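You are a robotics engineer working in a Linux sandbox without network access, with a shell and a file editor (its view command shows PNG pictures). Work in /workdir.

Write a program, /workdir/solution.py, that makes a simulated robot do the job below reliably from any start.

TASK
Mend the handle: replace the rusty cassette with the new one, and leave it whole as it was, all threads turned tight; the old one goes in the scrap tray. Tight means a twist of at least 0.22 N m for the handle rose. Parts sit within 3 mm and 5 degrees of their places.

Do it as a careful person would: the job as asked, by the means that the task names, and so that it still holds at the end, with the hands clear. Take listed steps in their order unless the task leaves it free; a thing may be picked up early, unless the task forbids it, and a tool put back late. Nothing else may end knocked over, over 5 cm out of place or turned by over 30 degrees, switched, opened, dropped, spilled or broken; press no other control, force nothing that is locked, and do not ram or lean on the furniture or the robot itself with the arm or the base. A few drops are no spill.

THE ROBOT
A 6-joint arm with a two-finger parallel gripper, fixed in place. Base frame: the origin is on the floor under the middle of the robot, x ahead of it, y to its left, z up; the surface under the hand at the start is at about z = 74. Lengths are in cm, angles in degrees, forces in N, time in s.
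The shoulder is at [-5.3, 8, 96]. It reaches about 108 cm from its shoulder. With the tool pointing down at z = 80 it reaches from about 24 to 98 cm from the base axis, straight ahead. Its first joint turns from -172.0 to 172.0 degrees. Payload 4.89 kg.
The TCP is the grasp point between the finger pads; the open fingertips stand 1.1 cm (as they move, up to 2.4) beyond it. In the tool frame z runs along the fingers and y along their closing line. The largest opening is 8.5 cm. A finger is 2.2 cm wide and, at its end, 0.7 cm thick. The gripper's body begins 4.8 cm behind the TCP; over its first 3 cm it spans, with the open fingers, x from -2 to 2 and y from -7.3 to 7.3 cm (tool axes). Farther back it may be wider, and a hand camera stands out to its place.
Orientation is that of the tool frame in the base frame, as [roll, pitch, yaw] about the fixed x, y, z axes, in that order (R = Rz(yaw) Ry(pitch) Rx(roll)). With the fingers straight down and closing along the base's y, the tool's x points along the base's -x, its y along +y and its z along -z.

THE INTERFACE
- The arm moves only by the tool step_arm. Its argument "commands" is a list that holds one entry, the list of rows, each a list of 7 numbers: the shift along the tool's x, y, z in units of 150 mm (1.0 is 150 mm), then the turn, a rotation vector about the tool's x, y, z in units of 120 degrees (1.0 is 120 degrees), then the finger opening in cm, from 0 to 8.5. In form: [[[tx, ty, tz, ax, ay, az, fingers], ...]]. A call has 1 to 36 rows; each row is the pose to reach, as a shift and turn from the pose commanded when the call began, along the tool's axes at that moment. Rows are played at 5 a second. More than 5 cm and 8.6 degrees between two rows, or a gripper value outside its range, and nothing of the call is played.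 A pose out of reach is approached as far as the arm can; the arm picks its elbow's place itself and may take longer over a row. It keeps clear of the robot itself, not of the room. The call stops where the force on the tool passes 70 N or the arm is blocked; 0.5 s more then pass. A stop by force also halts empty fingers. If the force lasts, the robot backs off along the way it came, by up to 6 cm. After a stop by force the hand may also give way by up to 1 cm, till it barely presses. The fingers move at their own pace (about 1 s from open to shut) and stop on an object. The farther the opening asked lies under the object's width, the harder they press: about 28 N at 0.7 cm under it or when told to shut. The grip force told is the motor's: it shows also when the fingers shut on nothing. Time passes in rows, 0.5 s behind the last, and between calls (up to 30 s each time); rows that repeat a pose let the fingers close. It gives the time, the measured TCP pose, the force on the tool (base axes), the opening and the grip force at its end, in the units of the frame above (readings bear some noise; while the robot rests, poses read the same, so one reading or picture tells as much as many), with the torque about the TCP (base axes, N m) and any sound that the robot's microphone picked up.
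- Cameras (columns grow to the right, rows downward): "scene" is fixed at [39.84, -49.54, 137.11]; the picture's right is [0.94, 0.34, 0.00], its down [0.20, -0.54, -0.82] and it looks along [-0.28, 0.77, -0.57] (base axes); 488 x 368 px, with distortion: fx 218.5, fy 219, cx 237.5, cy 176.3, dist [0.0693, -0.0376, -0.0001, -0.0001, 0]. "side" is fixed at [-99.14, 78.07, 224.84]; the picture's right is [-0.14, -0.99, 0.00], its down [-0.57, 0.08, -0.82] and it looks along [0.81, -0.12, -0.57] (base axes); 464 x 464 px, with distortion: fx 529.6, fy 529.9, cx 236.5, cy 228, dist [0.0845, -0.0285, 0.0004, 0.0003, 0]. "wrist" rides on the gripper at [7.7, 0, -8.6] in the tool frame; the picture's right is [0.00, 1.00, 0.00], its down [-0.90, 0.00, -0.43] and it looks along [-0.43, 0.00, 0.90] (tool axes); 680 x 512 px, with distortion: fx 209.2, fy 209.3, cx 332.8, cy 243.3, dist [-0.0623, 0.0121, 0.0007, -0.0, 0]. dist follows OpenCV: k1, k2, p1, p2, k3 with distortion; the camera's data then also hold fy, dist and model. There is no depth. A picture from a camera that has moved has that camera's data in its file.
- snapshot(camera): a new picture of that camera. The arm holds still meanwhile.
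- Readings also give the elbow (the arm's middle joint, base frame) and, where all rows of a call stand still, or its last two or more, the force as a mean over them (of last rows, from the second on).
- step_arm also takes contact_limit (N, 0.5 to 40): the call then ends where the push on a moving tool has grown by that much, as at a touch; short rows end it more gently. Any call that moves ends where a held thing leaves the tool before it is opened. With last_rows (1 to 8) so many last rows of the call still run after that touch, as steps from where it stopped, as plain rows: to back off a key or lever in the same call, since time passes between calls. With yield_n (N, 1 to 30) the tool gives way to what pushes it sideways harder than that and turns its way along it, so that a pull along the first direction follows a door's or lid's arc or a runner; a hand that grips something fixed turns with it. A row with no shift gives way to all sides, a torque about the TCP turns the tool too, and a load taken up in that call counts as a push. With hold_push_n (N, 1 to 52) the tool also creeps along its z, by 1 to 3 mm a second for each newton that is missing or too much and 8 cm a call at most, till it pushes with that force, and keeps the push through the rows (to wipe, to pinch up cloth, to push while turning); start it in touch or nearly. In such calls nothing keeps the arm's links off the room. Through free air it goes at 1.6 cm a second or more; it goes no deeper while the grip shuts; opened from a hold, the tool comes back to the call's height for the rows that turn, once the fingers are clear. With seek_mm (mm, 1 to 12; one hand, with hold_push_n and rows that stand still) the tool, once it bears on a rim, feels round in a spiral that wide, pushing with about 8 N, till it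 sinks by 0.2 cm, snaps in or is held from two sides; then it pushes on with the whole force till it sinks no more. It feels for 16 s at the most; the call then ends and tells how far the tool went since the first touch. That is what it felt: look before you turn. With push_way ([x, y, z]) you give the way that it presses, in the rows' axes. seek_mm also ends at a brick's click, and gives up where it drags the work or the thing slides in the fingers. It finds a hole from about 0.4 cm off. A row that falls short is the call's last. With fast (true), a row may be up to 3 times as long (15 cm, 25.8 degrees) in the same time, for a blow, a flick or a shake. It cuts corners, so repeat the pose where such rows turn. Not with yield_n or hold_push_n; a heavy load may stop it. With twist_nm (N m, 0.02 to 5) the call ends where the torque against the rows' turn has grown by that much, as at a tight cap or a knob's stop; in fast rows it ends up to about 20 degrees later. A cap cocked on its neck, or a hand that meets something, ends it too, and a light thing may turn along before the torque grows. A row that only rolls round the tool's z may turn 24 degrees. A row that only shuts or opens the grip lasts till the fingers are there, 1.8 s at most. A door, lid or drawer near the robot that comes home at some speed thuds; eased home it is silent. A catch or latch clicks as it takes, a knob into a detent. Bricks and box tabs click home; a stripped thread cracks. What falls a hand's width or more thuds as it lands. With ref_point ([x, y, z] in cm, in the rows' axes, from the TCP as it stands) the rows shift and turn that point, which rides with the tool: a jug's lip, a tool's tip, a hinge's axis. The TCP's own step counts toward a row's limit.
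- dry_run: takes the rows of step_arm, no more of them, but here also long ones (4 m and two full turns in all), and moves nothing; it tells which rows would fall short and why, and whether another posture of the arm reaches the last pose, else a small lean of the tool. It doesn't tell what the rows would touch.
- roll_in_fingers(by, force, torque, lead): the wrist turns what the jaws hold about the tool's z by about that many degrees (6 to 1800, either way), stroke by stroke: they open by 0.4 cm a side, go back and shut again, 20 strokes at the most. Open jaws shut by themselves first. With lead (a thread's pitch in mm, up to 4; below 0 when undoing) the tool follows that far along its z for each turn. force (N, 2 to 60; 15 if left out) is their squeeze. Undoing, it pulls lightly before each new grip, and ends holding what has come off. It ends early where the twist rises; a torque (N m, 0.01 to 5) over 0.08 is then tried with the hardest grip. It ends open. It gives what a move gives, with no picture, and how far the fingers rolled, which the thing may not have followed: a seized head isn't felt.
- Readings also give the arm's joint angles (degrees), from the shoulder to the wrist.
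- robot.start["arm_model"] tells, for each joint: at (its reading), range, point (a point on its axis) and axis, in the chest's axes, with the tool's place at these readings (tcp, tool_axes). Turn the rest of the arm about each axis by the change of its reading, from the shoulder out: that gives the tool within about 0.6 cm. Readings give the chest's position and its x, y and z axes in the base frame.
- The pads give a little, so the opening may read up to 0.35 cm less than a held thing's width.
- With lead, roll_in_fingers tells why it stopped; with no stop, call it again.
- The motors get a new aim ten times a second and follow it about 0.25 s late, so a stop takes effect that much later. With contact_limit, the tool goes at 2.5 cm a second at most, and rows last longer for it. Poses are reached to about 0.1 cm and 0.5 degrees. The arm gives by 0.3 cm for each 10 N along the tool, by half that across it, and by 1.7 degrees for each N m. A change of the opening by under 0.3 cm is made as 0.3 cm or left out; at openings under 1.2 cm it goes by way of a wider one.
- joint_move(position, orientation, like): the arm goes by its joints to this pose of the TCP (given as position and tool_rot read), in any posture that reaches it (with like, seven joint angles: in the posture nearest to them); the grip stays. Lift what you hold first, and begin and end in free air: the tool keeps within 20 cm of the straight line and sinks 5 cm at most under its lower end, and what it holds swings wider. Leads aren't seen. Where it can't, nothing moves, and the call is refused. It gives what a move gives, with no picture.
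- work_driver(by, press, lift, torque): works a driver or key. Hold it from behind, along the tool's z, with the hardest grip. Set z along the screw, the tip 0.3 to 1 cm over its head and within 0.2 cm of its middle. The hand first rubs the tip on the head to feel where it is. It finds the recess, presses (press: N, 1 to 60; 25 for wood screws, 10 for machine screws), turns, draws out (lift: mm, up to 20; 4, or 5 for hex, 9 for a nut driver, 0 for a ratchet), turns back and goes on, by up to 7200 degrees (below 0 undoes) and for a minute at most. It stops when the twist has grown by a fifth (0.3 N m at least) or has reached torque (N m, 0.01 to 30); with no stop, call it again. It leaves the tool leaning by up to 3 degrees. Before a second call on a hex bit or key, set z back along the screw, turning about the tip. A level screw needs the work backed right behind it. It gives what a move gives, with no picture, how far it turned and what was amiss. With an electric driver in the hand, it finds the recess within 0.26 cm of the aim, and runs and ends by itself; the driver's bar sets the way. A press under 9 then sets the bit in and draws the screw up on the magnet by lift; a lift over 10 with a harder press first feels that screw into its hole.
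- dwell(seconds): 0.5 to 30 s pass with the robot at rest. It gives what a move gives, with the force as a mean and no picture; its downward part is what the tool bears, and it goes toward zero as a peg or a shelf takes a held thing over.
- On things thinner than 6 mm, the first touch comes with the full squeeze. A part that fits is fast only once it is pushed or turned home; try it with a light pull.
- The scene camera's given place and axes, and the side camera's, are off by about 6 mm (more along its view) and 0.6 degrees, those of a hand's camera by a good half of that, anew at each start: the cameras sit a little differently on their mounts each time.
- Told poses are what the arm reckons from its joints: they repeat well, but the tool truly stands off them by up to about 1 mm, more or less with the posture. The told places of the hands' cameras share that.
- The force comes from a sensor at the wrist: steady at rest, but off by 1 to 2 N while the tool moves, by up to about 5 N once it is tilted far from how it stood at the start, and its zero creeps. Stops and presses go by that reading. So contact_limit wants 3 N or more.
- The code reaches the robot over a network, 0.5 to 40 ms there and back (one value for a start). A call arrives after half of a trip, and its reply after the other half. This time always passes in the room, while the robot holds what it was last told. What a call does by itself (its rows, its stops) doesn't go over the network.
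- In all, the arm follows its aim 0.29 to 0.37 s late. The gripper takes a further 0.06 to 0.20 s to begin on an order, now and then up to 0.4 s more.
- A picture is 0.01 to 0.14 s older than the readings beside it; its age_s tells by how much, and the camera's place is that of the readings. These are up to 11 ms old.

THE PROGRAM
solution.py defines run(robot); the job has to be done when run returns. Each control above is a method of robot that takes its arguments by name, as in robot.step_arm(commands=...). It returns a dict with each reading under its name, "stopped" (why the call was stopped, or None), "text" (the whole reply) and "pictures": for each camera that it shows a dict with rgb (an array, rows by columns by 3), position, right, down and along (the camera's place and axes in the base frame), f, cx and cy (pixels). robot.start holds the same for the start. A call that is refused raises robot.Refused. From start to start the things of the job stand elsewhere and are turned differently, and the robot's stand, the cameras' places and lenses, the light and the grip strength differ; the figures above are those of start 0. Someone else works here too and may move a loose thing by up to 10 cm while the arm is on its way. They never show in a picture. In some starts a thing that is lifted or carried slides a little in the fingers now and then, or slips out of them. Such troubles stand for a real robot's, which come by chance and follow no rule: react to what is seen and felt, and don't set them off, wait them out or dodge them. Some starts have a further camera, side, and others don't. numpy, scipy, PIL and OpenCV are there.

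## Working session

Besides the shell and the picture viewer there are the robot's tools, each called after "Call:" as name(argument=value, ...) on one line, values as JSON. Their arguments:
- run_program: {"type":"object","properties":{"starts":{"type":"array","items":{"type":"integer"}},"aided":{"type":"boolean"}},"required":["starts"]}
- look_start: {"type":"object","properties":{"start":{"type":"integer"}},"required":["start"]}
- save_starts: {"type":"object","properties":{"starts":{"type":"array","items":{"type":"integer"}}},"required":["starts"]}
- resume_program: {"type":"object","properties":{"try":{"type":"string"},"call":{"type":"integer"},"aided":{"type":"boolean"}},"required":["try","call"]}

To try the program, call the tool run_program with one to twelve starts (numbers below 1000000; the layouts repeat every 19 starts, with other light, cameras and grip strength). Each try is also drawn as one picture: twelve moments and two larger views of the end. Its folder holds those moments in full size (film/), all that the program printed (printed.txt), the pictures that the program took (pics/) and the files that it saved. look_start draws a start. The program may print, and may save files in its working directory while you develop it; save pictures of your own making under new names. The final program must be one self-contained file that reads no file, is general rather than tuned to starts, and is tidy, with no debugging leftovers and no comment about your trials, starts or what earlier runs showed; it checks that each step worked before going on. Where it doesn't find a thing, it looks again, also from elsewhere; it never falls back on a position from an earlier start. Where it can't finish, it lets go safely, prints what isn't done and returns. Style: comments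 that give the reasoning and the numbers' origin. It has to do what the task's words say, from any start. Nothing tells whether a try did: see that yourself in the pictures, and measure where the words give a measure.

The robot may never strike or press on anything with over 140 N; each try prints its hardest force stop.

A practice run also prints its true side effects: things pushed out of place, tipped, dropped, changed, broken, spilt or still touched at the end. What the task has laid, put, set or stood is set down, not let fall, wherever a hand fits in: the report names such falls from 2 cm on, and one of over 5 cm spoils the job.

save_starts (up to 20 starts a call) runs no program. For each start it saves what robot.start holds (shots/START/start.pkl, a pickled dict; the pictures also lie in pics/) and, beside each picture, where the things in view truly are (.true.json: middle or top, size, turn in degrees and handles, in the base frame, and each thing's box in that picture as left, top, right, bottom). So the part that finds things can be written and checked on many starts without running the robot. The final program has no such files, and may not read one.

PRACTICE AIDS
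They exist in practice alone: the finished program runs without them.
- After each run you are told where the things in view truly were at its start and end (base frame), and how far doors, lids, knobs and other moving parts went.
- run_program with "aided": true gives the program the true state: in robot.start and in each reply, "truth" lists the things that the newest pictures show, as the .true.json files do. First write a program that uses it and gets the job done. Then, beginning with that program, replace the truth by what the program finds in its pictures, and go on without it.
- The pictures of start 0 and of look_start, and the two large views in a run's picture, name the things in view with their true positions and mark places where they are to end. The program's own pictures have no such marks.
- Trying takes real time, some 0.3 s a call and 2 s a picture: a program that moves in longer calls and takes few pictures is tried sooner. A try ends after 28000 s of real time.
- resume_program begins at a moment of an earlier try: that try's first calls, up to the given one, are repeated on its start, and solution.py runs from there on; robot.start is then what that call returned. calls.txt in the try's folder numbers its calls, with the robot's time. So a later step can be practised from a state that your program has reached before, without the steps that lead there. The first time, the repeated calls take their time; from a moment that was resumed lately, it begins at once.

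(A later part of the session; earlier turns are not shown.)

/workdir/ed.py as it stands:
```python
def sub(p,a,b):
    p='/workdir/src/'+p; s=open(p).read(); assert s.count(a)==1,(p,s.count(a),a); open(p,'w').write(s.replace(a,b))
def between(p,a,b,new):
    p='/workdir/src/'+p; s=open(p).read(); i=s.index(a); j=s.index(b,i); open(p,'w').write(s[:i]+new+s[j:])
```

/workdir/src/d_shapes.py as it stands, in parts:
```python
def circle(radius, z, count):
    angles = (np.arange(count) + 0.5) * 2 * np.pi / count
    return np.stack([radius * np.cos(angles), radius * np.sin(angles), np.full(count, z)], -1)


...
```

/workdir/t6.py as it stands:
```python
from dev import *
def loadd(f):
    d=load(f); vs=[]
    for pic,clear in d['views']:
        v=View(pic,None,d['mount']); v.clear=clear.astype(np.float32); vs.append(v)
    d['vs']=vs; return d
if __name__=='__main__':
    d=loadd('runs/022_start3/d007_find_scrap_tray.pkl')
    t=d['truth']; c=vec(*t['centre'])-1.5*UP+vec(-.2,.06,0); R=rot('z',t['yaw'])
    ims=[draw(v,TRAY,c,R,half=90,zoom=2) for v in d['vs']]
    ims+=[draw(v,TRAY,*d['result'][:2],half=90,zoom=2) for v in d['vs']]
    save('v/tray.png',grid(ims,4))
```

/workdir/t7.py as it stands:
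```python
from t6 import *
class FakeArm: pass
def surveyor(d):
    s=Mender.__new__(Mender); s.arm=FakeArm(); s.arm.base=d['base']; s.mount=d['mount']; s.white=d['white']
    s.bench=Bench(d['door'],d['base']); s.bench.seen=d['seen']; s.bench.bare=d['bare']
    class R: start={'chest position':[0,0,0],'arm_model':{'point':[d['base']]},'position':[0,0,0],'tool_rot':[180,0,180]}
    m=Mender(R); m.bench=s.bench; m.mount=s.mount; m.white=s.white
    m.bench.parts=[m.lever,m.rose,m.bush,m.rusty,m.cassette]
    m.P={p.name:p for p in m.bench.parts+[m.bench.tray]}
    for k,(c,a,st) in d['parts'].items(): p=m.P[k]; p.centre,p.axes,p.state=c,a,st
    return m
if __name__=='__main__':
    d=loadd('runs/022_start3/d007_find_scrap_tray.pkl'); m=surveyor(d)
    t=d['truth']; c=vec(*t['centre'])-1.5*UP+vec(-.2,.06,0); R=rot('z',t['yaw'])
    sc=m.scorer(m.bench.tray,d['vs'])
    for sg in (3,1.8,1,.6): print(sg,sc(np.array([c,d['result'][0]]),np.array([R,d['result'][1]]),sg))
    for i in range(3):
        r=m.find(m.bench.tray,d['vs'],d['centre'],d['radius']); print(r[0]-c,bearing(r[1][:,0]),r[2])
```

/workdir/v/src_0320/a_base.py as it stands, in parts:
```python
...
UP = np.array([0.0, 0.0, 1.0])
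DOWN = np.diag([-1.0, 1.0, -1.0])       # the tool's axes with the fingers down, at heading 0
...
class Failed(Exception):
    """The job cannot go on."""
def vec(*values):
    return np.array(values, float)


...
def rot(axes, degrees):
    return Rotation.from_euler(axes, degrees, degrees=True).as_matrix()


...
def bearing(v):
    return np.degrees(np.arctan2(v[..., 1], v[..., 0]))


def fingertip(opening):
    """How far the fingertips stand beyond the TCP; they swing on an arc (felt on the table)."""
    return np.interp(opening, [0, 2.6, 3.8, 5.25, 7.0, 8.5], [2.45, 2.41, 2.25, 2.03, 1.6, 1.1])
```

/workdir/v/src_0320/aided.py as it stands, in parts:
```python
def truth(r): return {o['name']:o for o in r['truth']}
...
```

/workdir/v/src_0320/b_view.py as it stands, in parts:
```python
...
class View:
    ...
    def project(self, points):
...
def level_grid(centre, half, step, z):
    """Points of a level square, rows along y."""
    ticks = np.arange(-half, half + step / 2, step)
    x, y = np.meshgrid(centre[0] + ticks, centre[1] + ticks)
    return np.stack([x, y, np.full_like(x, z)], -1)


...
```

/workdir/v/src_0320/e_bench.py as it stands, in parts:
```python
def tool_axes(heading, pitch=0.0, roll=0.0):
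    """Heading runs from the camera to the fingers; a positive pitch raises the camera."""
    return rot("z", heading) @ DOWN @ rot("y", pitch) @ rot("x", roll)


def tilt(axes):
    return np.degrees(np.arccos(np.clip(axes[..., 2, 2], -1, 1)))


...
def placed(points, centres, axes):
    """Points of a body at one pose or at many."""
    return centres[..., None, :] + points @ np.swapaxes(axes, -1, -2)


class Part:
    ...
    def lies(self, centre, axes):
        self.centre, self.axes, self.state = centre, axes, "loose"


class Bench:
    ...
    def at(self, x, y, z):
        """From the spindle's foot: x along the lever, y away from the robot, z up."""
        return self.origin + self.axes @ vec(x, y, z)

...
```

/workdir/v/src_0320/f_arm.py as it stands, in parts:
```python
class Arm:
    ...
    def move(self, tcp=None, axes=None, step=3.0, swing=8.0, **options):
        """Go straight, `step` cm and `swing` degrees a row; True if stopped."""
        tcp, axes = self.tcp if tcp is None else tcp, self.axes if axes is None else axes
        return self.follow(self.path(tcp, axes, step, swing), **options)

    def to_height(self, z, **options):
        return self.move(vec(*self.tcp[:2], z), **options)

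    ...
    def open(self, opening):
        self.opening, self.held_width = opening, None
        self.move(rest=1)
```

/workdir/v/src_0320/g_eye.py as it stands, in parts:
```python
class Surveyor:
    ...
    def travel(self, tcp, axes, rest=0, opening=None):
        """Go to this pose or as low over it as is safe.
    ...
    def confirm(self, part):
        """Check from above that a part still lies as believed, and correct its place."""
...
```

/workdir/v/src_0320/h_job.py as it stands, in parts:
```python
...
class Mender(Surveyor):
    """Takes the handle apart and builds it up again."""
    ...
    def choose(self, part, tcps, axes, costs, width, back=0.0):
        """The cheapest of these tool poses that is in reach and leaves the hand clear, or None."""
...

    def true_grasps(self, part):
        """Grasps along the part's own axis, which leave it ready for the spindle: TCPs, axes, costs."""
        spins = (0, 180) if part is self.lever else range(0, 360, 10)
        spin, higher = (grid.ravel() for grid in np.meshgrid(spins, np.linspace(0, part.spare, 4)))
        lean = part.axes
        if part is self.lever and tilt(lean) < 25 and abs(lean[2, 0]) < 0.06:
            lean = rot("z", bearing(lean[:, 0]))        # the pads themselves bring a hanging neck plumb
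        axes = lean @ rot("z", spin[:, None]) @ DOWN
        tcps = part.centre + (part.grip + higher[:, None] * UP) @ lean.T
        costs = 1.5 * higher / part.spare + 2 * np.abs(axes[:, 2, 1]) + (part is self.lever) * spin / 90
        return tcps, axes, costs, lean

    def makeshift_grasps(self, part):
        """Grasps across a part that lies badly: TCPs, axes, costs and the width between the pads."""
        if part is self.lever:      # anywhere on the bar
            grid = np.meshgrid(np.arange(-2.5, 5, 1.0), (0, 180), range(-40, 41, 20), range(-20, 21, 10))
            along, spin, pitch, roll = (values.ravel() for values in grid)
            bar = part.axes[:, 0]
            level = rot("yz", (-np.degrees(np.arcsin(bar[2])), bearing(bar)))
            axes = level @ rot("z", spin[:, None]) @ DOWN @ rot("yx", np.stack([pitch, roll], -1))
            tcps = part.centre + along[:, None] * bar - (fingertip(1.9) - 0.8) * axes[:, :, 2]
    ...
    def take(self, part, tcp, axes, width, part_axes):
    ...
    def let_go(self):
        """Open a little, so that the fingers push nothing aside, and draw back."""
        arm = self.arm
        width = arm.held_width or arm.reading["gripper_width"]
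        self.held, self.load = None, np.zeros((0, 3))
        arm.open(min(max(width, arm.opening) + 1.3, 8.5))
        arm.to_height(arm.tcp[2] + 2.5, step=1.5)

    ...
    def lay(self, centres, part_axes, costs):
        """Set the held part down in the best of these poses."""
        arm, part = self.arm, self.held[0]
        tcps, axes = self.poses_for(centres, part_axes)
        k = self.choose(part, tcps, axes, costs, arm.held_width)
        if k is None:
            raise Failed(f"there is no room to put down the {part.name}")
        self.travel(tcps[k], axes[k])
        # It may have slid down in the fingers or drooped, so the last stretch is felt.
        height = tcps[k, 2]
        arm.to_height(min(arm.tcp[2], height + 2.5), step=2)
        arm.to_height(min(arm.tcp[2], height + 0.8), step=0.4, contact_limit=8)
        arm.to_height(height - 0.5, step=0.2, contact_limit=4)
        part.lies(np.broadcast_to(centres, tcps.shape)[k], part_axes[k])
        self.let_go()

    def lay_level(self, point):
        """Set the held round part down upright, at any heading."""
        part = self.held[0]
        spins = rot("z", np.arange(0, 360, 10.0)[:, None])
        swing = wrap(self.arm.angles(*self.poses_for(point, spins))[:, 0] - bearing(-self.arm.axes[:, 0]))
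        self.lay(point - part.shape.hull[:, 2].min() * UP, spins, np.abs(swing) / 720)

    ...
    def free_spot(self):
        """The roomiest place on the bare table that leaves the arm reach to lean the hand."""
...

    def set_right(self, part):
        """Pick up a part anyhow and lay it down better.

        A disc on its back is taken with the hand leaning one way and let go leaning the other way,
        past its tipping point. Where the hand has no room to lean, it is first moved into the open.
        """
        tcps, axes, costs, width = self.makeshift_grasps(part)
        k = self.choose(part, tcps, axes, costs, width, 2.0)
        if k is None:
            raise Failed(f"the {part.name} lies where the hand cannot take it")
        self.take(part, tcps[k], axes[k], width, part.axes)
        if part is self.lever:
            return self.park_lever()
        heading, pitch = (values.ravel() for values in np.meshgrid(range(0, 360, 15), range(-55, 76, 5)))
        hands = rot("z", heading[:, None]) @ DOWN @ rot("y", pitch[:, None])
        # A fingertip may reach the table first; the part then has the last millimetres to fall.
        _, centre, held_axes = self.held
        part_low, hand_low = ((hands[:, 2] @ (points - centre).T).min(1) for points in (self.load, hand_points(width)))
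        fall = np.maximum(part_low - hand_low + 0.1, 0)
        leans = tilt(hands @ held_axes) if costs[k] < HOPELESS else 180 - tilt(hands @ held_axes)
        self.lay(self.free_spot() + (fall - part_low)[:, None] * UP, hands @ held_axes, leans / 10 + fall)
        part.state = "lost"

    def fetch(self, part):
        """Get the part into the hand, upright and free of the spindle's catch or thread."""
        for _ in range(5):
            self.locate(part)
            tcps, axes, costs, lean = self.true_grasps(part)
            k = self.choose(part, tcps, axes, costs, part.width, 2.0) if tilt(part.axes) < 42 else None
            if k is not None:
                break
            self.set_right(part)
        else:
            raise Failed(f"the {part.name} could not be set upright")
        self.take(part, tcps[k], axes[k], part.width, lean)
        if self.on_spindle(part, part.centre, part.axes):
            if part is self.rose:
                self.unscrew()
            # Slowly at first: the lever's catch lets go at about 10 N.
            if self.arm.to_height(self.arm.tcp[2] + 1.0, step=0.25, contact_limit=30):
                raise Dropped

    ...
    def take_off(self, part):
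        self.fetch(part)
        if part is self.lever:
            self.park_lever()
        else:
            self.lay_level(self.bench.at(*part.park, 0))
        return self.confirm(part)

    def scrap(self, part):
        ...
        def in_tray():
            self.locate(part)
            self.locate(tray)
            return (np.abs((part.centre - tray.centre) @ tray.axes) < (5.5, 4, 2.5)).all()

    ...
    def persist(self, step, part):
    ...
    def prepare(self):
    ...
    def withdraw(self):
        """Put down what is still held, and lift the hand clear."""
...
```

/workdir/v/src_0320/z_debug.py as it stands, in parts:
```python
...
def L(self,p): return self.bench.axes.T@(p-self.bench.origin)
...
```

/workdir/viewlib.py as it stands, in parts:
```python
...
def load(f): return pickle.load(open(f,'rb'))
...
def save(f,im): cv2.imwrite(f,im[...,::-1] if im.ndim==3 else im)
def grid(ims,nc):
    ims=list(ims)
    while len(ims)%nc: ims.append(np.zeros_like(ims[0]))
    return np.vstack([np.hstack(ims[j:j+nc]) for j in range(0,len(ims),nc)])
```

Call:
run_program(starts=[19,20,21,22,23,24,25,26], aided=true)

```text
start 19: the program ran to its end; ended at 487 s after 218 calls; force stops 0; side effects: none; picture: runs/029_start19/film.png
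truly, at the start (base frame, cm): cassette middle [13.9, 72.6, 74.4], turned -123.0 degrees; handle rose middle [19.8, 86.3, 79.3], turned -45.0 degrees; door lever middle [23.9, 82.2, 83.0], turned -45.0 degrees; lev scrap top [25.7, 64.6, 74.4], turned -136.0 degrees
truly, at the end (base frame, cm): cassette middle [19.8, 86.3, 79.2], turned -134.0 degrees; handle rose middle [19.8, 86.3, 79.3], turned 9.0 degrees; door lever middle [24.0, 82.3, 83.0], turned -44.0 degrees; rusty cassette middle [25.9, 64.7, 74.8], turned 60.0 degrees; lev scrap top [25.7, 64.6, 74.4], turned -136.0 degrees; scrap tray middle [25.7, 64.6, 75.5], turned -136.0 degrees; lever rest middle [6.7, 112.1, 76.1], turned -45.0 degrees
  [36s #7] door [19.71 86.14 78.33] 314.7 mount [0.36 0.01 0.31 0.04 0.09 0.12] [-0.09 -0.16 -0.07]
  [36s #7] find scrap tray r 38 [ 19.35 -10.93  -4.4 ] tilt 0 score 0.80 err [-0.17 -0.03 -0.07] tilt 0/0 7s
  [36s #7] find new cassette r 38 [  5.46 -13.89  -3.93] tilt 4 score 0.55 err [-0.07 -0.23  0.  ] tilt 4/0 7s
Done: take off the lever
Done: unscrew the rose
Done: take off the bush
Done: put the rusty cassette in the scrap tray
   yaw err -0.9
Done: fit the new cassette
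Done: put back the bush
Done: screw the rose tight
Done: push the lever home

start 20: the program ran to its end; ended at 529 s after 238 calls; force stops 0; side effects: none; picture: runs/029_start20/film.png
truly, at the start (base frame, cm): cassette middle [30.0, 61.3, 74.4], turned 157.0 degrees; nylon bush middle [12.7, 79.2, 80.2], turned -45.0 degrees; handle rose middle [12.7, 79.2, 79.3], turned -45.0 degrees; door lever middle [16.8, 75.1, 83.0], turned -45.0 degrees; lev scrap top [41.7, 55.2, 74.4], turned -45.0 degrees; scrap tray middle [41.7, 55.2, 75.5], turned -45.0 degrees
truly, at the end (base frame, cm): cassette middle [12.7, 79.2, 79.2], turned 42.0 degrees; handle rose middle [12.7, 79.2, 79.3], turned 24.0 degrees; door lever middle [16.7, 75.0, 83.0], turned -46.0 degrees; rusty cassette middle [41.5, 55.0, 74.8], turned 20.0 degrees; lev scrap top [41.7, 55.2, 74.4], turned -45.0 degrees; leaflet middle [30.7, 97.3, 87.3], turned -49.0 degrees; scrap tray middle [41.7, 55.2, 75.5], turned -45.0 degrees; lever rest middle [-0.4, 105.0, 76.1], turned -45.0 degrees
  [33s #7] door [12.7  79.16 78.38] 314.9 mount [ 0.12 -0.07 -0.36  0.19 -0.14  0.04] [-0.   -0.04 -0.02]
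  [33s #7] find scrap tray r 38 [37.45  3.43 -4.4 ] tilt 0 score 0.72 err [ 0.   -0.2  -0.02] tilt 0/0 6s
  [33s #7] find new cassette r 38 [24.88 -0.42 -4.04] tilt 3 score 0.49 err [ 0.02 -0.06 -0.06] tilt 3/0 7s
Done: take off the lever
Done: unscrew the rose
Done: take off the bush
Done: put the rusty cassette in the scrap tray
   yaw err -0.8
   [252s] DROPPED play:626 follow:643 travel:717 thread:1230 put_on:1301 | stopped in row 13: the held thing left the tool; the commanded pose is now the measured one [-0.3, -0.1, 0.8] 2.52 [25.6, 65.79, 79.35]
The new cassette is not in the hand; looking for it.
  [266s #20] find new cassette r 18 [19.51 -0.31 -3.76] tilt 6 score 0.62 err [ 0.02 -0.09  0.22] tilt 6/0 3s
   yaw err 2.3
Done: fit the new cassette
Done: put back the bush
Done: screw the rose tight
Done: push the lever home

start 21: the program ran to its end; ended at 515 s after 226 calls; force stops 0; side effects: none; picture: runs/029_start21/film.png
truly, at the start (base frame, cm): cassette middle [21.3, 69.3, 74.4], turned 82.0 degrees; nylon bush middle [16.3, 89.8, 80.2], turned -45.0 degrees; handle rose middle [16.3, 89.8, 79.3], turned -45.0 degrees; door lever middle [20.3, 85.7, 83.0], turned -45.0 degrees; lev scrap top [45.3, 65.8, 74.4], turned -45.0 degrees
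truly, at the end (base frame, cm): handle rose middle [16.3, 89.8, 79.3], turned 10.0 degrees; door lever middle [20.4, 85.8, 83.0], turned -44.0 degrees; rusty cassette middle [45.0, 65.5, 74.8], turned 20.0 degrees; lev scrap top [45.3, 65.8, 74.4], turned -45.0 degrees; scrap tray middle [45.3, 65.8, 75.5], turned -45.0 degrees; lever rest middle [3.2, 115.6, 76.1], turned -45.0 degrees
  [34s #7] door [16.32 89.84 78.34] 315.2 mount [ 0.06 -0.63  0.25 -0.2  -0.05 -0.07] [ 0.02  0.04 -0.06]
  [34s #7] find scrap tray r 38 [37.58  3.49 -4.4 ] tilt 0 score 0.72 err [ 0.08  0.09 -0.06] tilt 0/0 7s
  [34s #7] find new cassette r 38 [ 18.06 -10.87  -3.94] tilt 6 score 0.46 err [ 0.04  0.18 -0.  ] tilt 6/0 7s
Done: take off the lever
Done: unscrew the rose
Done: take off the bush
Done: put the rusty cassette in the scrap tray
   yaw err -0.0
Done: fit the new cassette
Done: put back the bush
Done: screw the rose tight
Done: push the lever home

start 22: the program ran to its end; ended at 616 s after 272 calls; force stops 0; side effects: none; picture: runs/029_start22/film.png
truly, at the start (base frame, cm): cassette middle [6.9, 70.3, 74.4], turned -158.0 degrees; handle rose middle [16.3, 75.7, 79.3], turned -45.0 degrees; door lever middle [20.3, 71.6, 83.0], turned -45.0 degrees; lev scrap top [45.3, 51.6, 74.4], turned -45.0 degrees; scrap tray middle [45.3, 51.6, 75.5], turned -45.0 degrees
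truly, at the end (base frame, cm): cassette middle [16.3, 75.7, 79.2], turned 130.0 degrees; handle rose middle [16.3, 75.7, 79.3], turned 31.0 degrees; door lever middle [20.3, 71.5, 83.0], turned -46.0 degrees; rusty cassette middle [45.0, 51.5, 74.8], turned 20.0 degrees; lev scrap top [45.3, 51.6, 74.4], turned -45.0 degrees; scrap tray middle [45.3, 51.6, 75.5], turned -45.0 degrees; lever rest middle [3.2, 101.5, 76.1], turned -45.0 degrees
  [37s #7] touch +0.16 [0.1, 0.8, -0.4]
  [38s #7] door [16.28 75.69 78.38] 314.9 mount [ 0.14  0.03  0.02  0.05  0.01 -0.25] [-0.02 -0.01 -0.02]
  [38s #7] find scrap tray r 38 [37.55  3.37 -4.4 ] tilt 0 score 0.74 err [-0.01 -0.17 -0.02] tilt 0/0 6s
  [38s #7] find new cassette r 38 [ -2.89 -10.5   -3.95] tilt 6 score 0.57 err [-0.08 -0.05  0.03] tilt 6/0 7s
Done: take off the lever
Done: unscrew the rose
Done: take off the bush
Done: put the rusty cassette in the scrap tray
   yaw err 2.7
   [268s] DROPPED play:626 follow:643 travel:717 thread:1230 put_on:1301 | stopped in row 13: the held thing left the tool; the commanded pose is now the measured one [0.1, 0.4, -0.5] 2.52 [11.63, 73.09, 83.18]
The new cassette is not in the hand; looking for it.
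  [281s #20] find new cassette r 18 [  0.17 -14.04  -4.08] tilt 179 score 0.64 err [ 0.   -0.07 -0.1 ] tilt 179/180 3s
  [295s #24] find new cassette r 4 [  0.23 -14.01  -4.1 ] tilt 179 score 0.71 err [ 0.06 -0.03 -0.12] tilt 179/180 4s
  [309s #24] took new cassette [  5. -50.  -0.] held [ 0.98 -0.    1.95] tcp [  0.3 -14.9  -2. ] [-1.4, -1.0, 0.1] 3.77
   laid new cassette tilt 60 [  3.84 -17.39  -1.84]
  [337s #27] find new cassette r 18 [  2.52 -17.04  -3.85] tilt 5 score 0.65 err [-0.07  0.04  0.13] tilt 5/0 4s
   yaw err 4.3
Done: fit the new cassette
Done: put back the bush
Done: screw the rose tight
Done: push the lever home

start 23: the program ran to its end; ended at 500 s after 225 calls; force stops 0; side effects: none; picture: runs/029_start23/film.png
truly, at the start (base frame, cm): cassette middle [33.8, 70.7, 74.4], turned 173.0 degrees; handle rose middle [16.3, 75.7, 79.3], turned -45.0 degrees; door lever middle [20.3, 71.6, 83.0], turned -45.0 degrees; lev scrap top [30.5, 48.4, 74.4], turned 113.0 degrees
truly, at the end (base frame, cm): cassette middle [16.3, 75.7, 79.2], turned -135.0 degrees; nylon bush middle [16.2, 75.7, 80.2], turned -54.0 degrees; handle rose middle [16.3, 75.7, 79.3], turned -74.0 degrees; door lever middle [20.4, 71.6, 83.0], turned -45.0 degrees; rusty cassette middle [30.2, 48.4, 74.8], turned 20.0 degrees; lev scrap top [30.5, 48.4, 74.4], turned 113.0 degrees; scrap tray middle [30.5, 48.4, 75.5], turned 113.0 degrees; lever rest middle [3.2, 101.5, 76.1], turned -45.0 degrees
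  [32s #7] touch +0.16 [0.1, 0.1, -0.4]
  [33s #7] door [16.29 75.76 78.45] 314.8 mount [ 0.    0.14 -0.43 -0.29 -0.22  0.07] [-0.01  0.06  0.05]
  [33s #7] find scrap tray r 38 [29.29 -9.33 -4.4 ] tilt 0 score 0.72 err [-0.14 -0.12  0.05] tilt 0/0 7s
  [33s #7] find new cassette r 38 [15.92  8.98 -4.01] tilt 1 score 0.50 err [-0.01  0.12  0.04] tilt 1/0 7s
Done: take off the lever
Done: unscrew the rose
Done: take off the bush
Done: put the rusty cassette in the scrap tray
   yaw err -0.7
Done: fit the new cassette
Done: put back the bush
Done: screw the rose tight
Done: push the lever home

start 24: the program ran to its end; ended at 503 s after 225 calls; force stops 0; side effects: none; picture: runs/029_start24/film.png
truly, at the start (base frame, cm): cassette middle [26.0, 80.2, 74.4], turned 30.0 degrees; nylon bush middle [12.7, 79.2, 80.2], turned -45.0 degrees; handle rose middle [12.7, 79.2, 79.3], turned -45.0 degrees; door lever middle [16.8, 75.1, 83.0], turned -45.0 degrees; lev scrap top [41.7, 55.2, 74.4], turned -45.0 degrees
truly, at the end (base frame, cm): handle rose middle [12.7, 79.2, 79.3], turned -78.0 degrees; door lever middle [16.8, 75.1, 83.0], turned -45.0 degrees; rusty cassette middle [41.4, 55.1, 74.8], turned 20.0 degrees; lev scrap top [41.7, 55.2, 74.4], turned -45.0 degrees; scrap tray middle [41.7, 55.2, 75.5], turned -45.0 degrees; lever rest middle [-0.4, 105.0, 76.1], turned -45.0 degrees; leaflet middle [31.4, 101.4, 87.3], turned -56.0 degrees
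  [34s #7] touch +0.18 [0.3, 0.1, -0.4]
  [35s #7] door [12.67 79.25 78.36] 315.1 mount [ 0.11  0.01 -0.39 -0.3   0.22 -0.35] [-0.03  0.05 -0.04]
  [35s #7] find scrap tray r 38 [37.59  3.46 -4.4 ] tilt 0 score 0.69 err [ 0.05  0.02 -0.04] tilt 0/0 7s
  [35s #7] find new cassette r 38 [ 8.72 10.12 -4.  ] tilt 5 score 0.56 err [-0.05  0.05 -0.04] tilt 5/0 7s
Done: take off the lever
Done: unscrew the rose
Done: take off the bush
Done: put the rusty cassette in the scrap tray
   yaw err 1.8
Done: fit the new cassette
Done: put back the bush
Done: screw the rose tight
Done: push the lever home

start 25: the program ran to its end; ended at 517 s after 226 calls; force stops 0; side effects: none; picture: runs/029_start25/film.png
truly, at the start (base frame, cm): cassette middle [33.7, 71.2, 74.4], turned -99.0 degrees; nylon bush middle [16.3, 89.8, 80.2], turned -45.0 degrees; handle rose middle [16.3, 89.8, 79.3], turned -45.0 degrees; door lever middle [20.3, 85.7, 83.0], turned -45.0 degrees; lev scrap top [45.3, 65.8, 74.4], turned -45.0 degrees
truly, at the end (base frame, cm): cassette middle [16.3, 89.8, 79.2], turned -45.0 degrees; handle rose middle [16.3, 89.8, 79.3], turned -117.0 degrees; door lever middle [20.4, 85.8, 83.0], turned -44.0 degrees; rusty cassette middle [45.0, 65.5, 74.8], turned 20.0 degrees; lev scrap top [45.3, 65.8, 74.4], turned -45.0 degrees; scrap tray middle [45.3, 65.8, 75.5], turned -45.0 degrees; lever rest middle [3.2, 115.6, 76.1], turned -45.0 degrees; leaflet middle [28.2, 115.4, 87.3], turned -51.0 degrees
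  [33s #7] touch +0.20 [-0.2, -0.1, -0.6]
  [34s #7] door [16.38 89.81 78.41] 314.8 mount [ 0.28  0.32 -0.22 -0.2   0.17  0.45] [0.08 0.01 0.01]
  [34s #7] find scrap tray r 38 [37.42  3.33 -4.4 ] tilt 0 score 0.74 err [ 0.   -0.28  0.01] tilt 0/0 7s
  [34s #7] find new cassette r 38 [25.44 -0.85 -4.08] tilt 2 score 0.56 err [ 0.03 -0.03 -0.07] tilt 2/0 7s
Done: take off the lever
Done: unscrew the rose
Done: take off the bush
Done: put the rusty cassette in the scrap tray
   yaw err -1.2
Done: fit the new cassette
Done: put back the bush
Done: screw the rose tight
Done: push the lever home

start 26: the program ran to its end; ended at 507 s after 225 calls; force stops 0; side effects: none; picture: runs/029_start26/film.png
truly, at the start (base frame, cm): cassette middle [39.0, 68.0, 74.4], turned 34.0 degrees; handle rose middle [19.8, 72.1, 79.3], turned -45.0 degrees; door lever middle [23.9, 68.0, 83.0], turned -45.0 degrees; lev scrap top [33.2, 49.4, 74.4], turned -115.0 degrees
truly, at the end (base frame, cm): cassette middle [19.8, 72.1, 79.2], turned -46.0 degrees; nylon bush middle [19.7, 72.2, 80.2], turned -56.0 degrees; handle rose middle [19.8, 72.1, 79.3], turned -93.0 degrees; door lever middle [23.9, 68.0, 83.0], turned -45.0 degrees; rusty cassette middle [33.1, 49.7, 74.8], turned -20.0 degrees; lev scrap top [33.2, 49.4, 74.4], turned -115.0 degrees; scrap tray middle [33.2, 49.4, 75.5], turned -115.0 degrees; lever rest middle [6.7, 97.9, 76.1], turned -45.0 degrees
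  [32s #7] touch +0.13 [-0.3, -0.1, -0.6]
  [34s #7] door [19.76 72.18 78.37] 315.1 mount [ 0.08  0.24 -0.14 -0.21 -0.05  0.15] [-0.04  0.08 -0.03]
  [34s #7] find scrap tray r 38 [25.41 -6.57 -4.4 ] tilt 0 score 0.75 err [-0.2   0.09 -0.03] tilt 0/0 7s
  [34s #7] find new cassette r 38 [16.57 10.7  -4.03] tilt 3 score 0.52 err [-0.01  0.09 -0.06] tilt 3/0 7s
Done: take off the lever
Done: unscrew the rose
Done: take off the bush
Done: put the rusty cassette in the scrap tray
   yaw err 1.0
Done: fit the new cassette
Done: put back the bush
Done: screw the rose tight
Done: push the lever home
```

```bash
cd /workdir && python - <<'EOF'
from t7 import *
ims=[]
for f in sorted(glob.glob('runs/029_start*/d0*_yaw_new_cassette.pkl'))[:8]:
    d=loadd(f); v=d['vs'][0]; t=d['truth']; c=d['result'][0]
    g=level_grid((0,0),2.4,0.015,0.4)@rot('z',t['yaw']).T+c
    im=cv2.remap(v.picture['rgb'],v.project(g[::-1]).astype(np.float32),None,cv2.INTER_CUBIC)
    ims.append(im)
save('v/x.png',grid(ims,4))
print(t)
EOF
ls shots | head -3; cat shots/0/pics/*scene*.true.json 2>/dev/null | head -60
```

```text
{'name': 'cassette', 'centre': [26.0, 80.2, 74.4], 'size': [3.8, 3.8, 0.8], 'yaw': 30.0, 'tilt': 0, 'foot_top_z': [74.0, 74.8]}
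0
1
10
{"time_s": 0.0, "things": [{"name": "cassette", "centre": [13.9, 72.6, 74.4], "size": [3.8, 3.8, 0.8], "yaw": -123.0, "tilt": 0, "foot_top_z": [74.0, 74.8]}, {"name": "nylon bush", "centre": [19.8, 86.3, 80.2], "size": [3.7, 3.7, 1.2], "yaw": -45.0, "tilt": 0, "foot_top_z": [79.6, 80.8]}, {"name": "handle rose", "centre": [19.8, 86.3, 79.3], "size": [5.2, 5.2, 1.6], "yaw": -45.0, "tilt": 0, "foot_top_z": [78.5, 80.1], "box": [276, 128, 285, 133]}, {"name": "door lever", "centre": [23.9, 82.2, 83.0], "size": [13.4, 1.9, 4.4], "yaw": -45.0, "tilt": 0, "foot_top_z": [80.8, 85.2], "box": [280, 121, 295, 131]}, {"name": "lev scrap", "top": [25.7, 64.6, 74.4], "size": [12.4, 9.4], "yaw": -136.0}, {"name": "scrap tray", "centre": [25.7, 64.6, 75.5], "size": [13.0, 10.0, 3.0], "yaw": -136.0, "tilt": 0, "foot_top_z": [74.0, 77.0], "box": [269, 144, 296, 160]}]}
```

View /workdir/v/x.png

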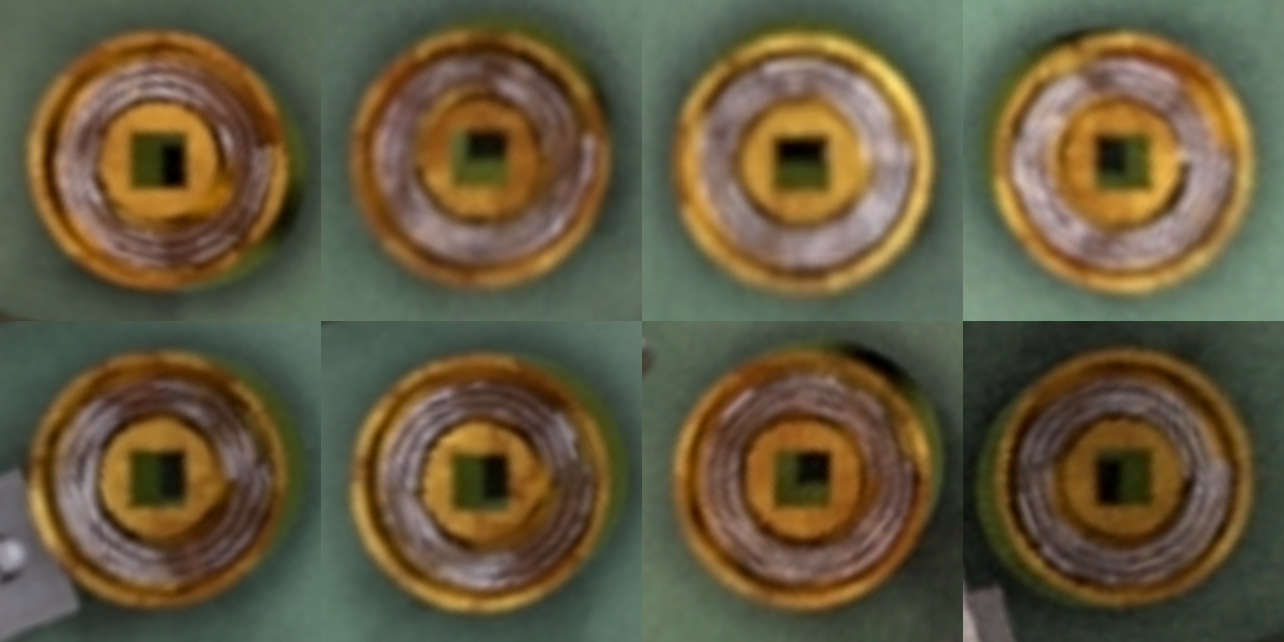

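```bash
cd /workdir && ls runs/021_start0 | head -60; ls runs/029_start19/pics | head -30; ls runs/02[4-8]*/d*rusty* | head -20
```

```text
calls.txt
film
film.png
pics
printed.txt
s001_survey.pkl
s002_calib.pkl
s003_calib.pkl
s004_calib.pkl
s005_calib.pkl
s006_calib.pkl
s007_lever_got.pkl
s008_lever_over.pkl
s009_rose_got.pkl
s010_rose_over.pkl
s011_bush_high.pkl
s012_bush_got.pkl
s013_bush_over.pkl
s014_rusty_high.pkl
s015_rusty_got.pkl
s016_rusty_over.pkl
s017_rusty_parked.pkl
s018_cass_high.pkl
s019_cass_got.pkl
s020_cass_over.pkl
s021_bush_high.pkl
s022_bush_got.pkl
s023_bush_over.pkl
s024_rose_high.pkl
s025_rose_got.pkl
s026_rose_over.pkl
s027_rose_tight.pkl
s028_lever_side.pkl
s029_lever_low.pkl
s030_lever_got.pkl
s031_lever_over.pkl
s032_end.pkl
solution.py
000_scene.json
000_scene.png
000_side.json
000_side.png
000_wrist.json
000_wrist.png
004_wrist.json
004_wrist.png
006_wrist.json
006_wrist.png
009_wrist.json
009_wrist.png
011_wrist.json
011_wrist.png
014_wrist.json
014_wrist.png
016_wrist.json
016_wrist.png
018_wrist.json
018_wrist.png
049_wrist.json
049_wrist.png
052_wrist.json
052_wrist.png
054_wrist.json
054_wrist.png
112_wrist.json
112_wrist.png
130_wrist.json
130_wrist.png
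runs/024_start0/d028_find_rusty_cassette.pkl
runs/024_start0/d031_find_rusty_cassette.pkl
runs/024_start1/d025_find_rusty_cassette.pkl
runs/024_start1/d029_find_rusty_cassette.pkl
runs/024_start17/d027_find_rusty_cassette.pkl
runs/024_start17/d031_find_rusty_cassette.pkl
runs/024_start18/d022_find_rusty_cassette.pkl
runs/024_start18/d025_find_rusty_cassette.pkl
runs/024_start18/d029_find_rusty_cassette.pkl
runs/024_start4/d018_find_rusty_cassette.pkl
runs/024_start4/d021_find_rusty_cassette.pkl
runs/024_start5/d027_find_rusty_cassette.pkl
runs/024_start5/d030_find_rusty_cassette.pkl
runs/024_start7/d027_find_rusty_cassette.pkl
runs/024_start7/d030_find_rusty_cassette.pkl
runs/024_start7/d033_find_rusty_cassette.pkl
runs/024_start7/d036_find_rusty_cassette.pkl
```

```bash
cd /workdir && python - <<'EOF'
from t7 import *
ims=[]
cal=pickle.load(open('v/cal21.pkl','rb')); print(type(cal), list(cal.items())[:1] if isinstance(cal,dict) else cal[:1])
for s in range(8):
    fs=glob.glob(f'runs/021_start{s}/s*_rusty_high.pkl')
    if not fs: continue
    v=mk(fs[0]); t=v.truth.get('rusty cassette')
    if not t: continue
    print(t)
    g=level_grid((0,0),2.6,0.016,0.4)@rot('z',t['yaw']).T+t['centre']
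    ims.append(cv2.remap(v.picture['rgb'],v.project(g[::-1]).astype(np.float32),None,cv2.INTER_CUBIC))
save('v/x.png',grid(ims,4))
EOF
```

```text
<class 'dict'> [(0, (array([ 19.76,  86.33,  78.35, -45.25]), array([ 0.46,  0.26, -0.71,  0.42, -0.01,  0.41]), array([193.72, 180.23, 182.62], dtype=float32), array([-0.03,  0.06, -0.05, -0.25])))]
{'name': 'rusty cassette', 'centre': [19.8, 86.3, 79.2], 'size': [3.8, 3.8, 0.8], 'yaw': -45.0, 'tilt': 0, 'foot_top_z': [78.8, 79.6]}
{'name': 'rusty cassette', 'centre': [12.7, 79.2, 79.2], 'size': [3.8, 3.8, 0.8], 'yaw': -45.0, 'tilt': 0, 'foot_top_z': [78.8, 79.6]}
{'name': 'rusty cassette', 'centre': [16.3, 89.8, 79.2], 'size': [3.8, 3.8, 0.8], 'yaw': -45.0, 'tilt': 0, 'foot_top_z': [78.8, 79.6]}
{'name': 'rusty cassette', 'centre': [16.3, 75.7, 79.2], 'size': [3.8, 3.8, 0.8], 'yaw': -45.0, 'tilt': 0, 'foot_top_z': [78.8, 79.6]}
{'name': 'rusty cassette', 'centre': [16.3, 75.7, 79.2], 'size': [3.8, 3.8, 0.8], 'yaw': -45.0, 'tilt': 0, 'foot_top_z': [78.8, 79.6]}
{'name': 'rusty cassette', 'centre': [12.7, 79.2, 79.2], 'size': [3.8, 3.8, 0.8], 'yaw': -45.0, 'tilt': 0, 'foot_top_z': [78.8, 79.6]}
{'name': 'rusty cassette', 'centre': [16.3, 89.8, 79.2], 'size': [3.8, 3.8, 0.8], 'yaw': -45.0, 'tilt': 0, 'foot_top_z': [78.8, 79.6]}
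{'name': 'rusty cassette', 'centre': [19.8, 72.1, 79.2], 'size': [3.8, 3.8, 0.8], 'yaw': -45.0, 'tilt': 0, 'foot_top_z': [78.8, 79.6]}
```

View /workdir/v/x.png

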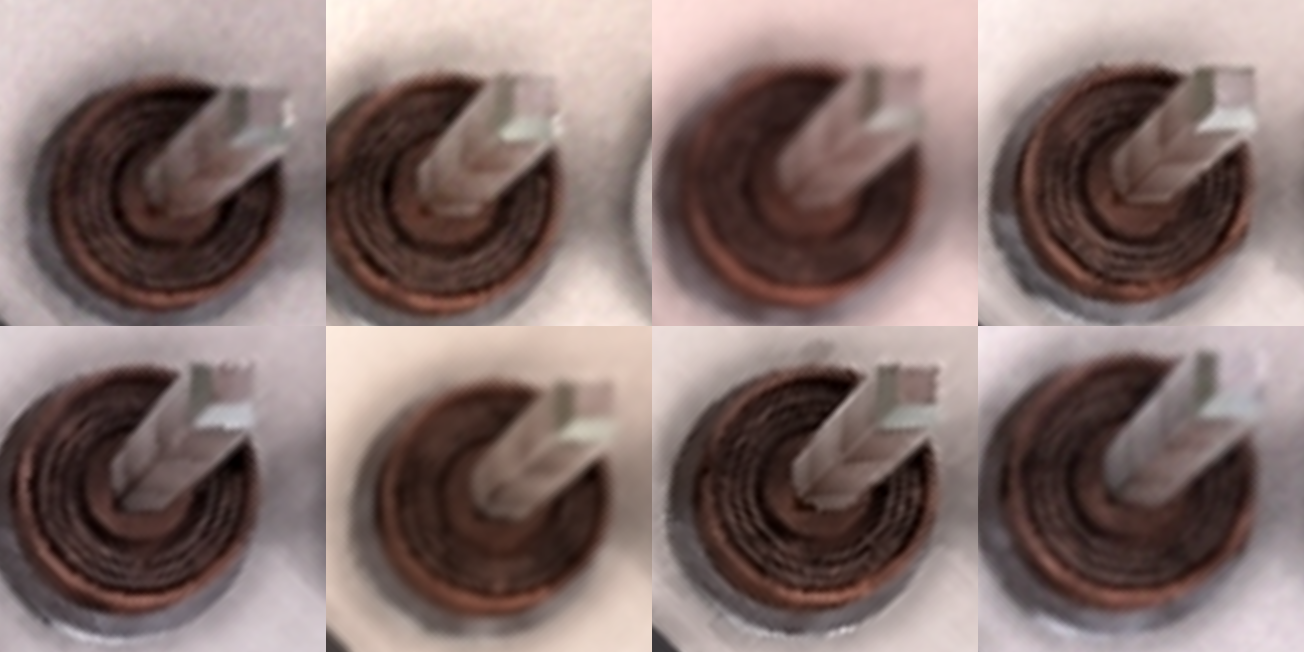

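```bash
cd /workdir && cat src/y_toss.py && python - <<'EOF'
from ed import *
between('h_job.py','    def true_grasps(self, part):','    def makeshift_grasps','''    def true_grasp(self, part):
        """The best grasp along the part's own axis, which leaves it ready for the spindle, or None.

        It is given as the arguments of `take`.
        """
        spins = (0, 180) if part is self.lever else range(0, 360, 10)
        spin, higher = (grid.ravel() for grid in np.meshgrid(spins, np.linspace(0, part.spare, 4)))
        lean = part.axes
        if part is self.lever and tilt(lean) < 25 and abs(lean[2, 0]) < 0.06:
            lean = rot("z", bearing(lean[:, 0]))        # the pads themselves bring a hanging neck plumb
        axes = lean @ rot("z", spin[:, None]) @ DOWN
        tcps = part.centre + (part.grip + higher[:, None] * UP) @ lean.T
        costs = 1.5 * higher / part.spare + 2 * np.abs(axes[:, 2, 1]) + (part is self.lever) * spin / 90
        k = self.choose(part, tcps, axes, costs, part.width, 2.0) if tilt(lean) < 42 else None
        return None if k is None else (part, tcps[k], axes[k], part.width, lean)

''')
sub('h_job.py','''        if k is None:
            raise Failed(f"the {part.name} lies where the hand cannot take it")
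        self.take(part, tcps[k], axes[k], width, part.axes)
''','''        if k is None:
            return self.drag(part)
        self.take(part, tcps[k], axes[k], width, part.axes)
''')
sub('h_job.py','''    def set_right(self, part):''','''    def drag(self, part):
        """Press the fingertips on a part that no grasp fits, and slide it 3 cm along the freest way."""
        arm, ground = self.arm, self.bench.ground(part, 0.5)
        hull, ways = placed(part.shape.hull, part.centre, part.axes), circle(3, 0, 24)
        swept = hull + np.linspace(0.3, 1.5, 5)[:, None, None, None] * ways[:, None]
        way = ways[np.abs(ground(swept) - hull[:, 2].min()).sum((0, 2)).argmin()]
        axes = rot("z", np.arange(0, 360, 10.0)[:, None]) @ DOWN
        tcp = vec(*part.centre[:2], hull[:, 2].max() + fingertip(0))
        k = self.choose(part, np.tile(tcp, (len(axes), 1)), axes, np.zeros(len(axes)), 0.0)
        if k is None:
            raise Failed(f"the {part.name} lies where the hand cannot take it")
        self.travel(tcp, axes[k], opening=1.3)
        arm.open(1.3)
        arm.to_height(tcp[2] - 1.0, step=0.2, contact_limit=5)
        arm.move(arm.tcp + way, step=0.3, contact_limit=12)
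        arm.to_height(arm.tcp[2] + 2.5, step=1.5)
        part.centre, part.state = part.centre + way, "lost"

    def set_right(self, part):''')
sub('h_job.py','''            tcps, axes, costs, lean = self.true_grasps(part)
            k = self.choose(part, tcps, axes, costs, part.width, 2.0) if tilt(part.axes) < 42 else None
            if k is not None:
                break
''','''            grasp = self.true_grasp(part)
            if grasp:
                break
''')
sub('h_job.py','''        self.take(part, tcps[k], axes[k], part.width, lean)
''','''        self.take(*grasp)
''')
sub('h_job.py','''        try:
            self.fetch(part)
        except Failed:      # it may have slipped into a corner of the tray, out of the fingers' reach
            if self.held or not in_tray():
                raise
            return True
''','''        if part.state == "lost" and in_tray() and not self.true_grasp(part):
            return True     # it has slipped into a corner of the tray, out of the fingers' reach
        self.fetch(part)
''')
EOF
cat > src/y_wedge.py <<'EOF'

# ---------------- practice only: drops parts into tight places and fetches them again
def run(robot):
    job=Mender(robot); job.prepare(); b=job.bench; arm=job.arm; rng=np.random.default_rng()
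    job.persist(job.take_off,job.lever); job.persist(job.take_off,job.rose); job.persist(job.take_off,job.bush)
    _drag=job.drag
    def drag(part):
        c=part.centre.copy(); _drag(part); print('   DRAG',part.name,L(job,c),'->',L(job,part.centre),arm.reading['force'])
    job.drag=drag
    for part in (job.cassette,job.bush,job.cassette):
        try:
            t=b.tray; spots=[]
            keep=part.centre,part.axes,part.state
            g=b.ground(part,supports=True)
            for c in [b.at(x,y,0) for x in np.arange(-10,22,1.) for y in np.arange(-10,11,1.)]+[t.centre+t.axes@vec(sx*4.0,sy*2.5,0) for sx in (1,-1) for sy in (1,-1)]:
                c=c*(1,1,0); h=g(placed(part.shape.hull,c,np.eye(3)))
                if np.ptp(h)>.25 or h.max()>b.table+.6: continue
                if b.ground(part,2.7)(c)<b.table+2: continue
                c[2]=h.max()-part.shape.hull[:,2].min(); part.lies(c,np.eye(3))
                if job.true_grasp(part) is None: spots.append(c)
            part.centre,part.axes,part.state=keep
            print('spots',len(spots))
            if not spots: continue
            c=spots[rng.integers(len(spots))]
            job.persist(lambda p: job.fetch(p) or True,part)
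            job.travel(c+part.grip+2.5*UP,tool_axes(b.front))
            print('RELEASE',part.name,L(job,c),L(job,arm.tcp))
            job.let_go(); part.centre,part.state=c,'lost'
            def again(p):
                job.fetch(p); job.lay_level(job.free_spot()); return job.confirm(p)
            job.persist(again,part); print('RECOVERED',part.name)
        except (Failed,Dropped) as e: print('FAILED',part.name,repr(e))
    job.withdraw()
EOF
./build.sh src/y_wedge.py src/z_debug.py
```

```text
# ---------------- practice only: tosses parts over, and lets the program set them right
def toss(job,part,rng):
    arm,b=job.arm,job.bench
    job.locate(part)
    heading,pitch,up=(v.ravel() for v in np.meshgrid(range(0,360,15),(-40,-30,-20,0),(0,.2,.4,.6)))
    axes=rot('z',heading[:,None])@DOWN@rot('y',pitch[:,None])
    tcps=part.centre+((.3 if part is job.bush else 0)+up)[:,None]*UP-(fingertip(part.width)-.3)*axes[:,:,2]-.6*axes[:,:,0]*(pitch<0)[:,None]
    k=job.choose(part,tcps,axes,pitch/20+up+2,part.width,2.)
    job.take(part,tcps[k],axes[k],part.width,part.axes)
    for _ in range(100):
        p=b.at(rng.uniform(-10,22),rng.uniform(-14,6),0); A=tool_axes(rng.uniform(0,360),rng.uniform(45,66))
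        p[2]=b.ground(part,2.)(p)+rng.uniform(3.5,6)
        if job.choose(part,p[None],A[None],np.zeros(1),part.width) is not None: break
    job.travel(p,A)
    print(f"  [{arm.reading['time']:.0f}s] TOSS",part.name,b.axes.T@(arm.tcp-b.origin))
    part.centre=arm.tcp.copy(); job.let_go(); job.robot.dwell(seconds=1.); part.state='lost'
def run(robot):
    job=Mender(robot); rng=np.random.default_rng(); job.prepare()
    for p in (job.lever,job.rose,job.bush): job.persist(job.take_off,p)
    def back(part):
        job.fetch(part); job.lay_level(job.free_spot()); ok=job.confirm(part); print('  RIGHTED',part.name,ok); return ok
    for part in list(rng.permutation([job.bush,job.cassette,job.rose]))*ROUNDS:
        try:
            job.persist(back,part) if part.state!='loose' or tilt(part.axes)>5 else None
            try: toss(job,part,rng)
            except Dropped:
                if job.held: part.centre=job.arm.tcp.copy()
                job.arm.resync(); job.abandon(); part.state='lost'
            job.persist(lambda p: (job.fetch(p), job.lay_level(job.bench.at(*p.park,0) if p is not job.cassette else job.bench.at(20,-14,-4.4)), job.confirm(p))[2],part)
            print('RIGHTED',part.name)
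        except (Failed,Dropped) as e:
            print('FAILED',part.name,repr(e)); break
    job.withdraw()
ROUNDS=2
```

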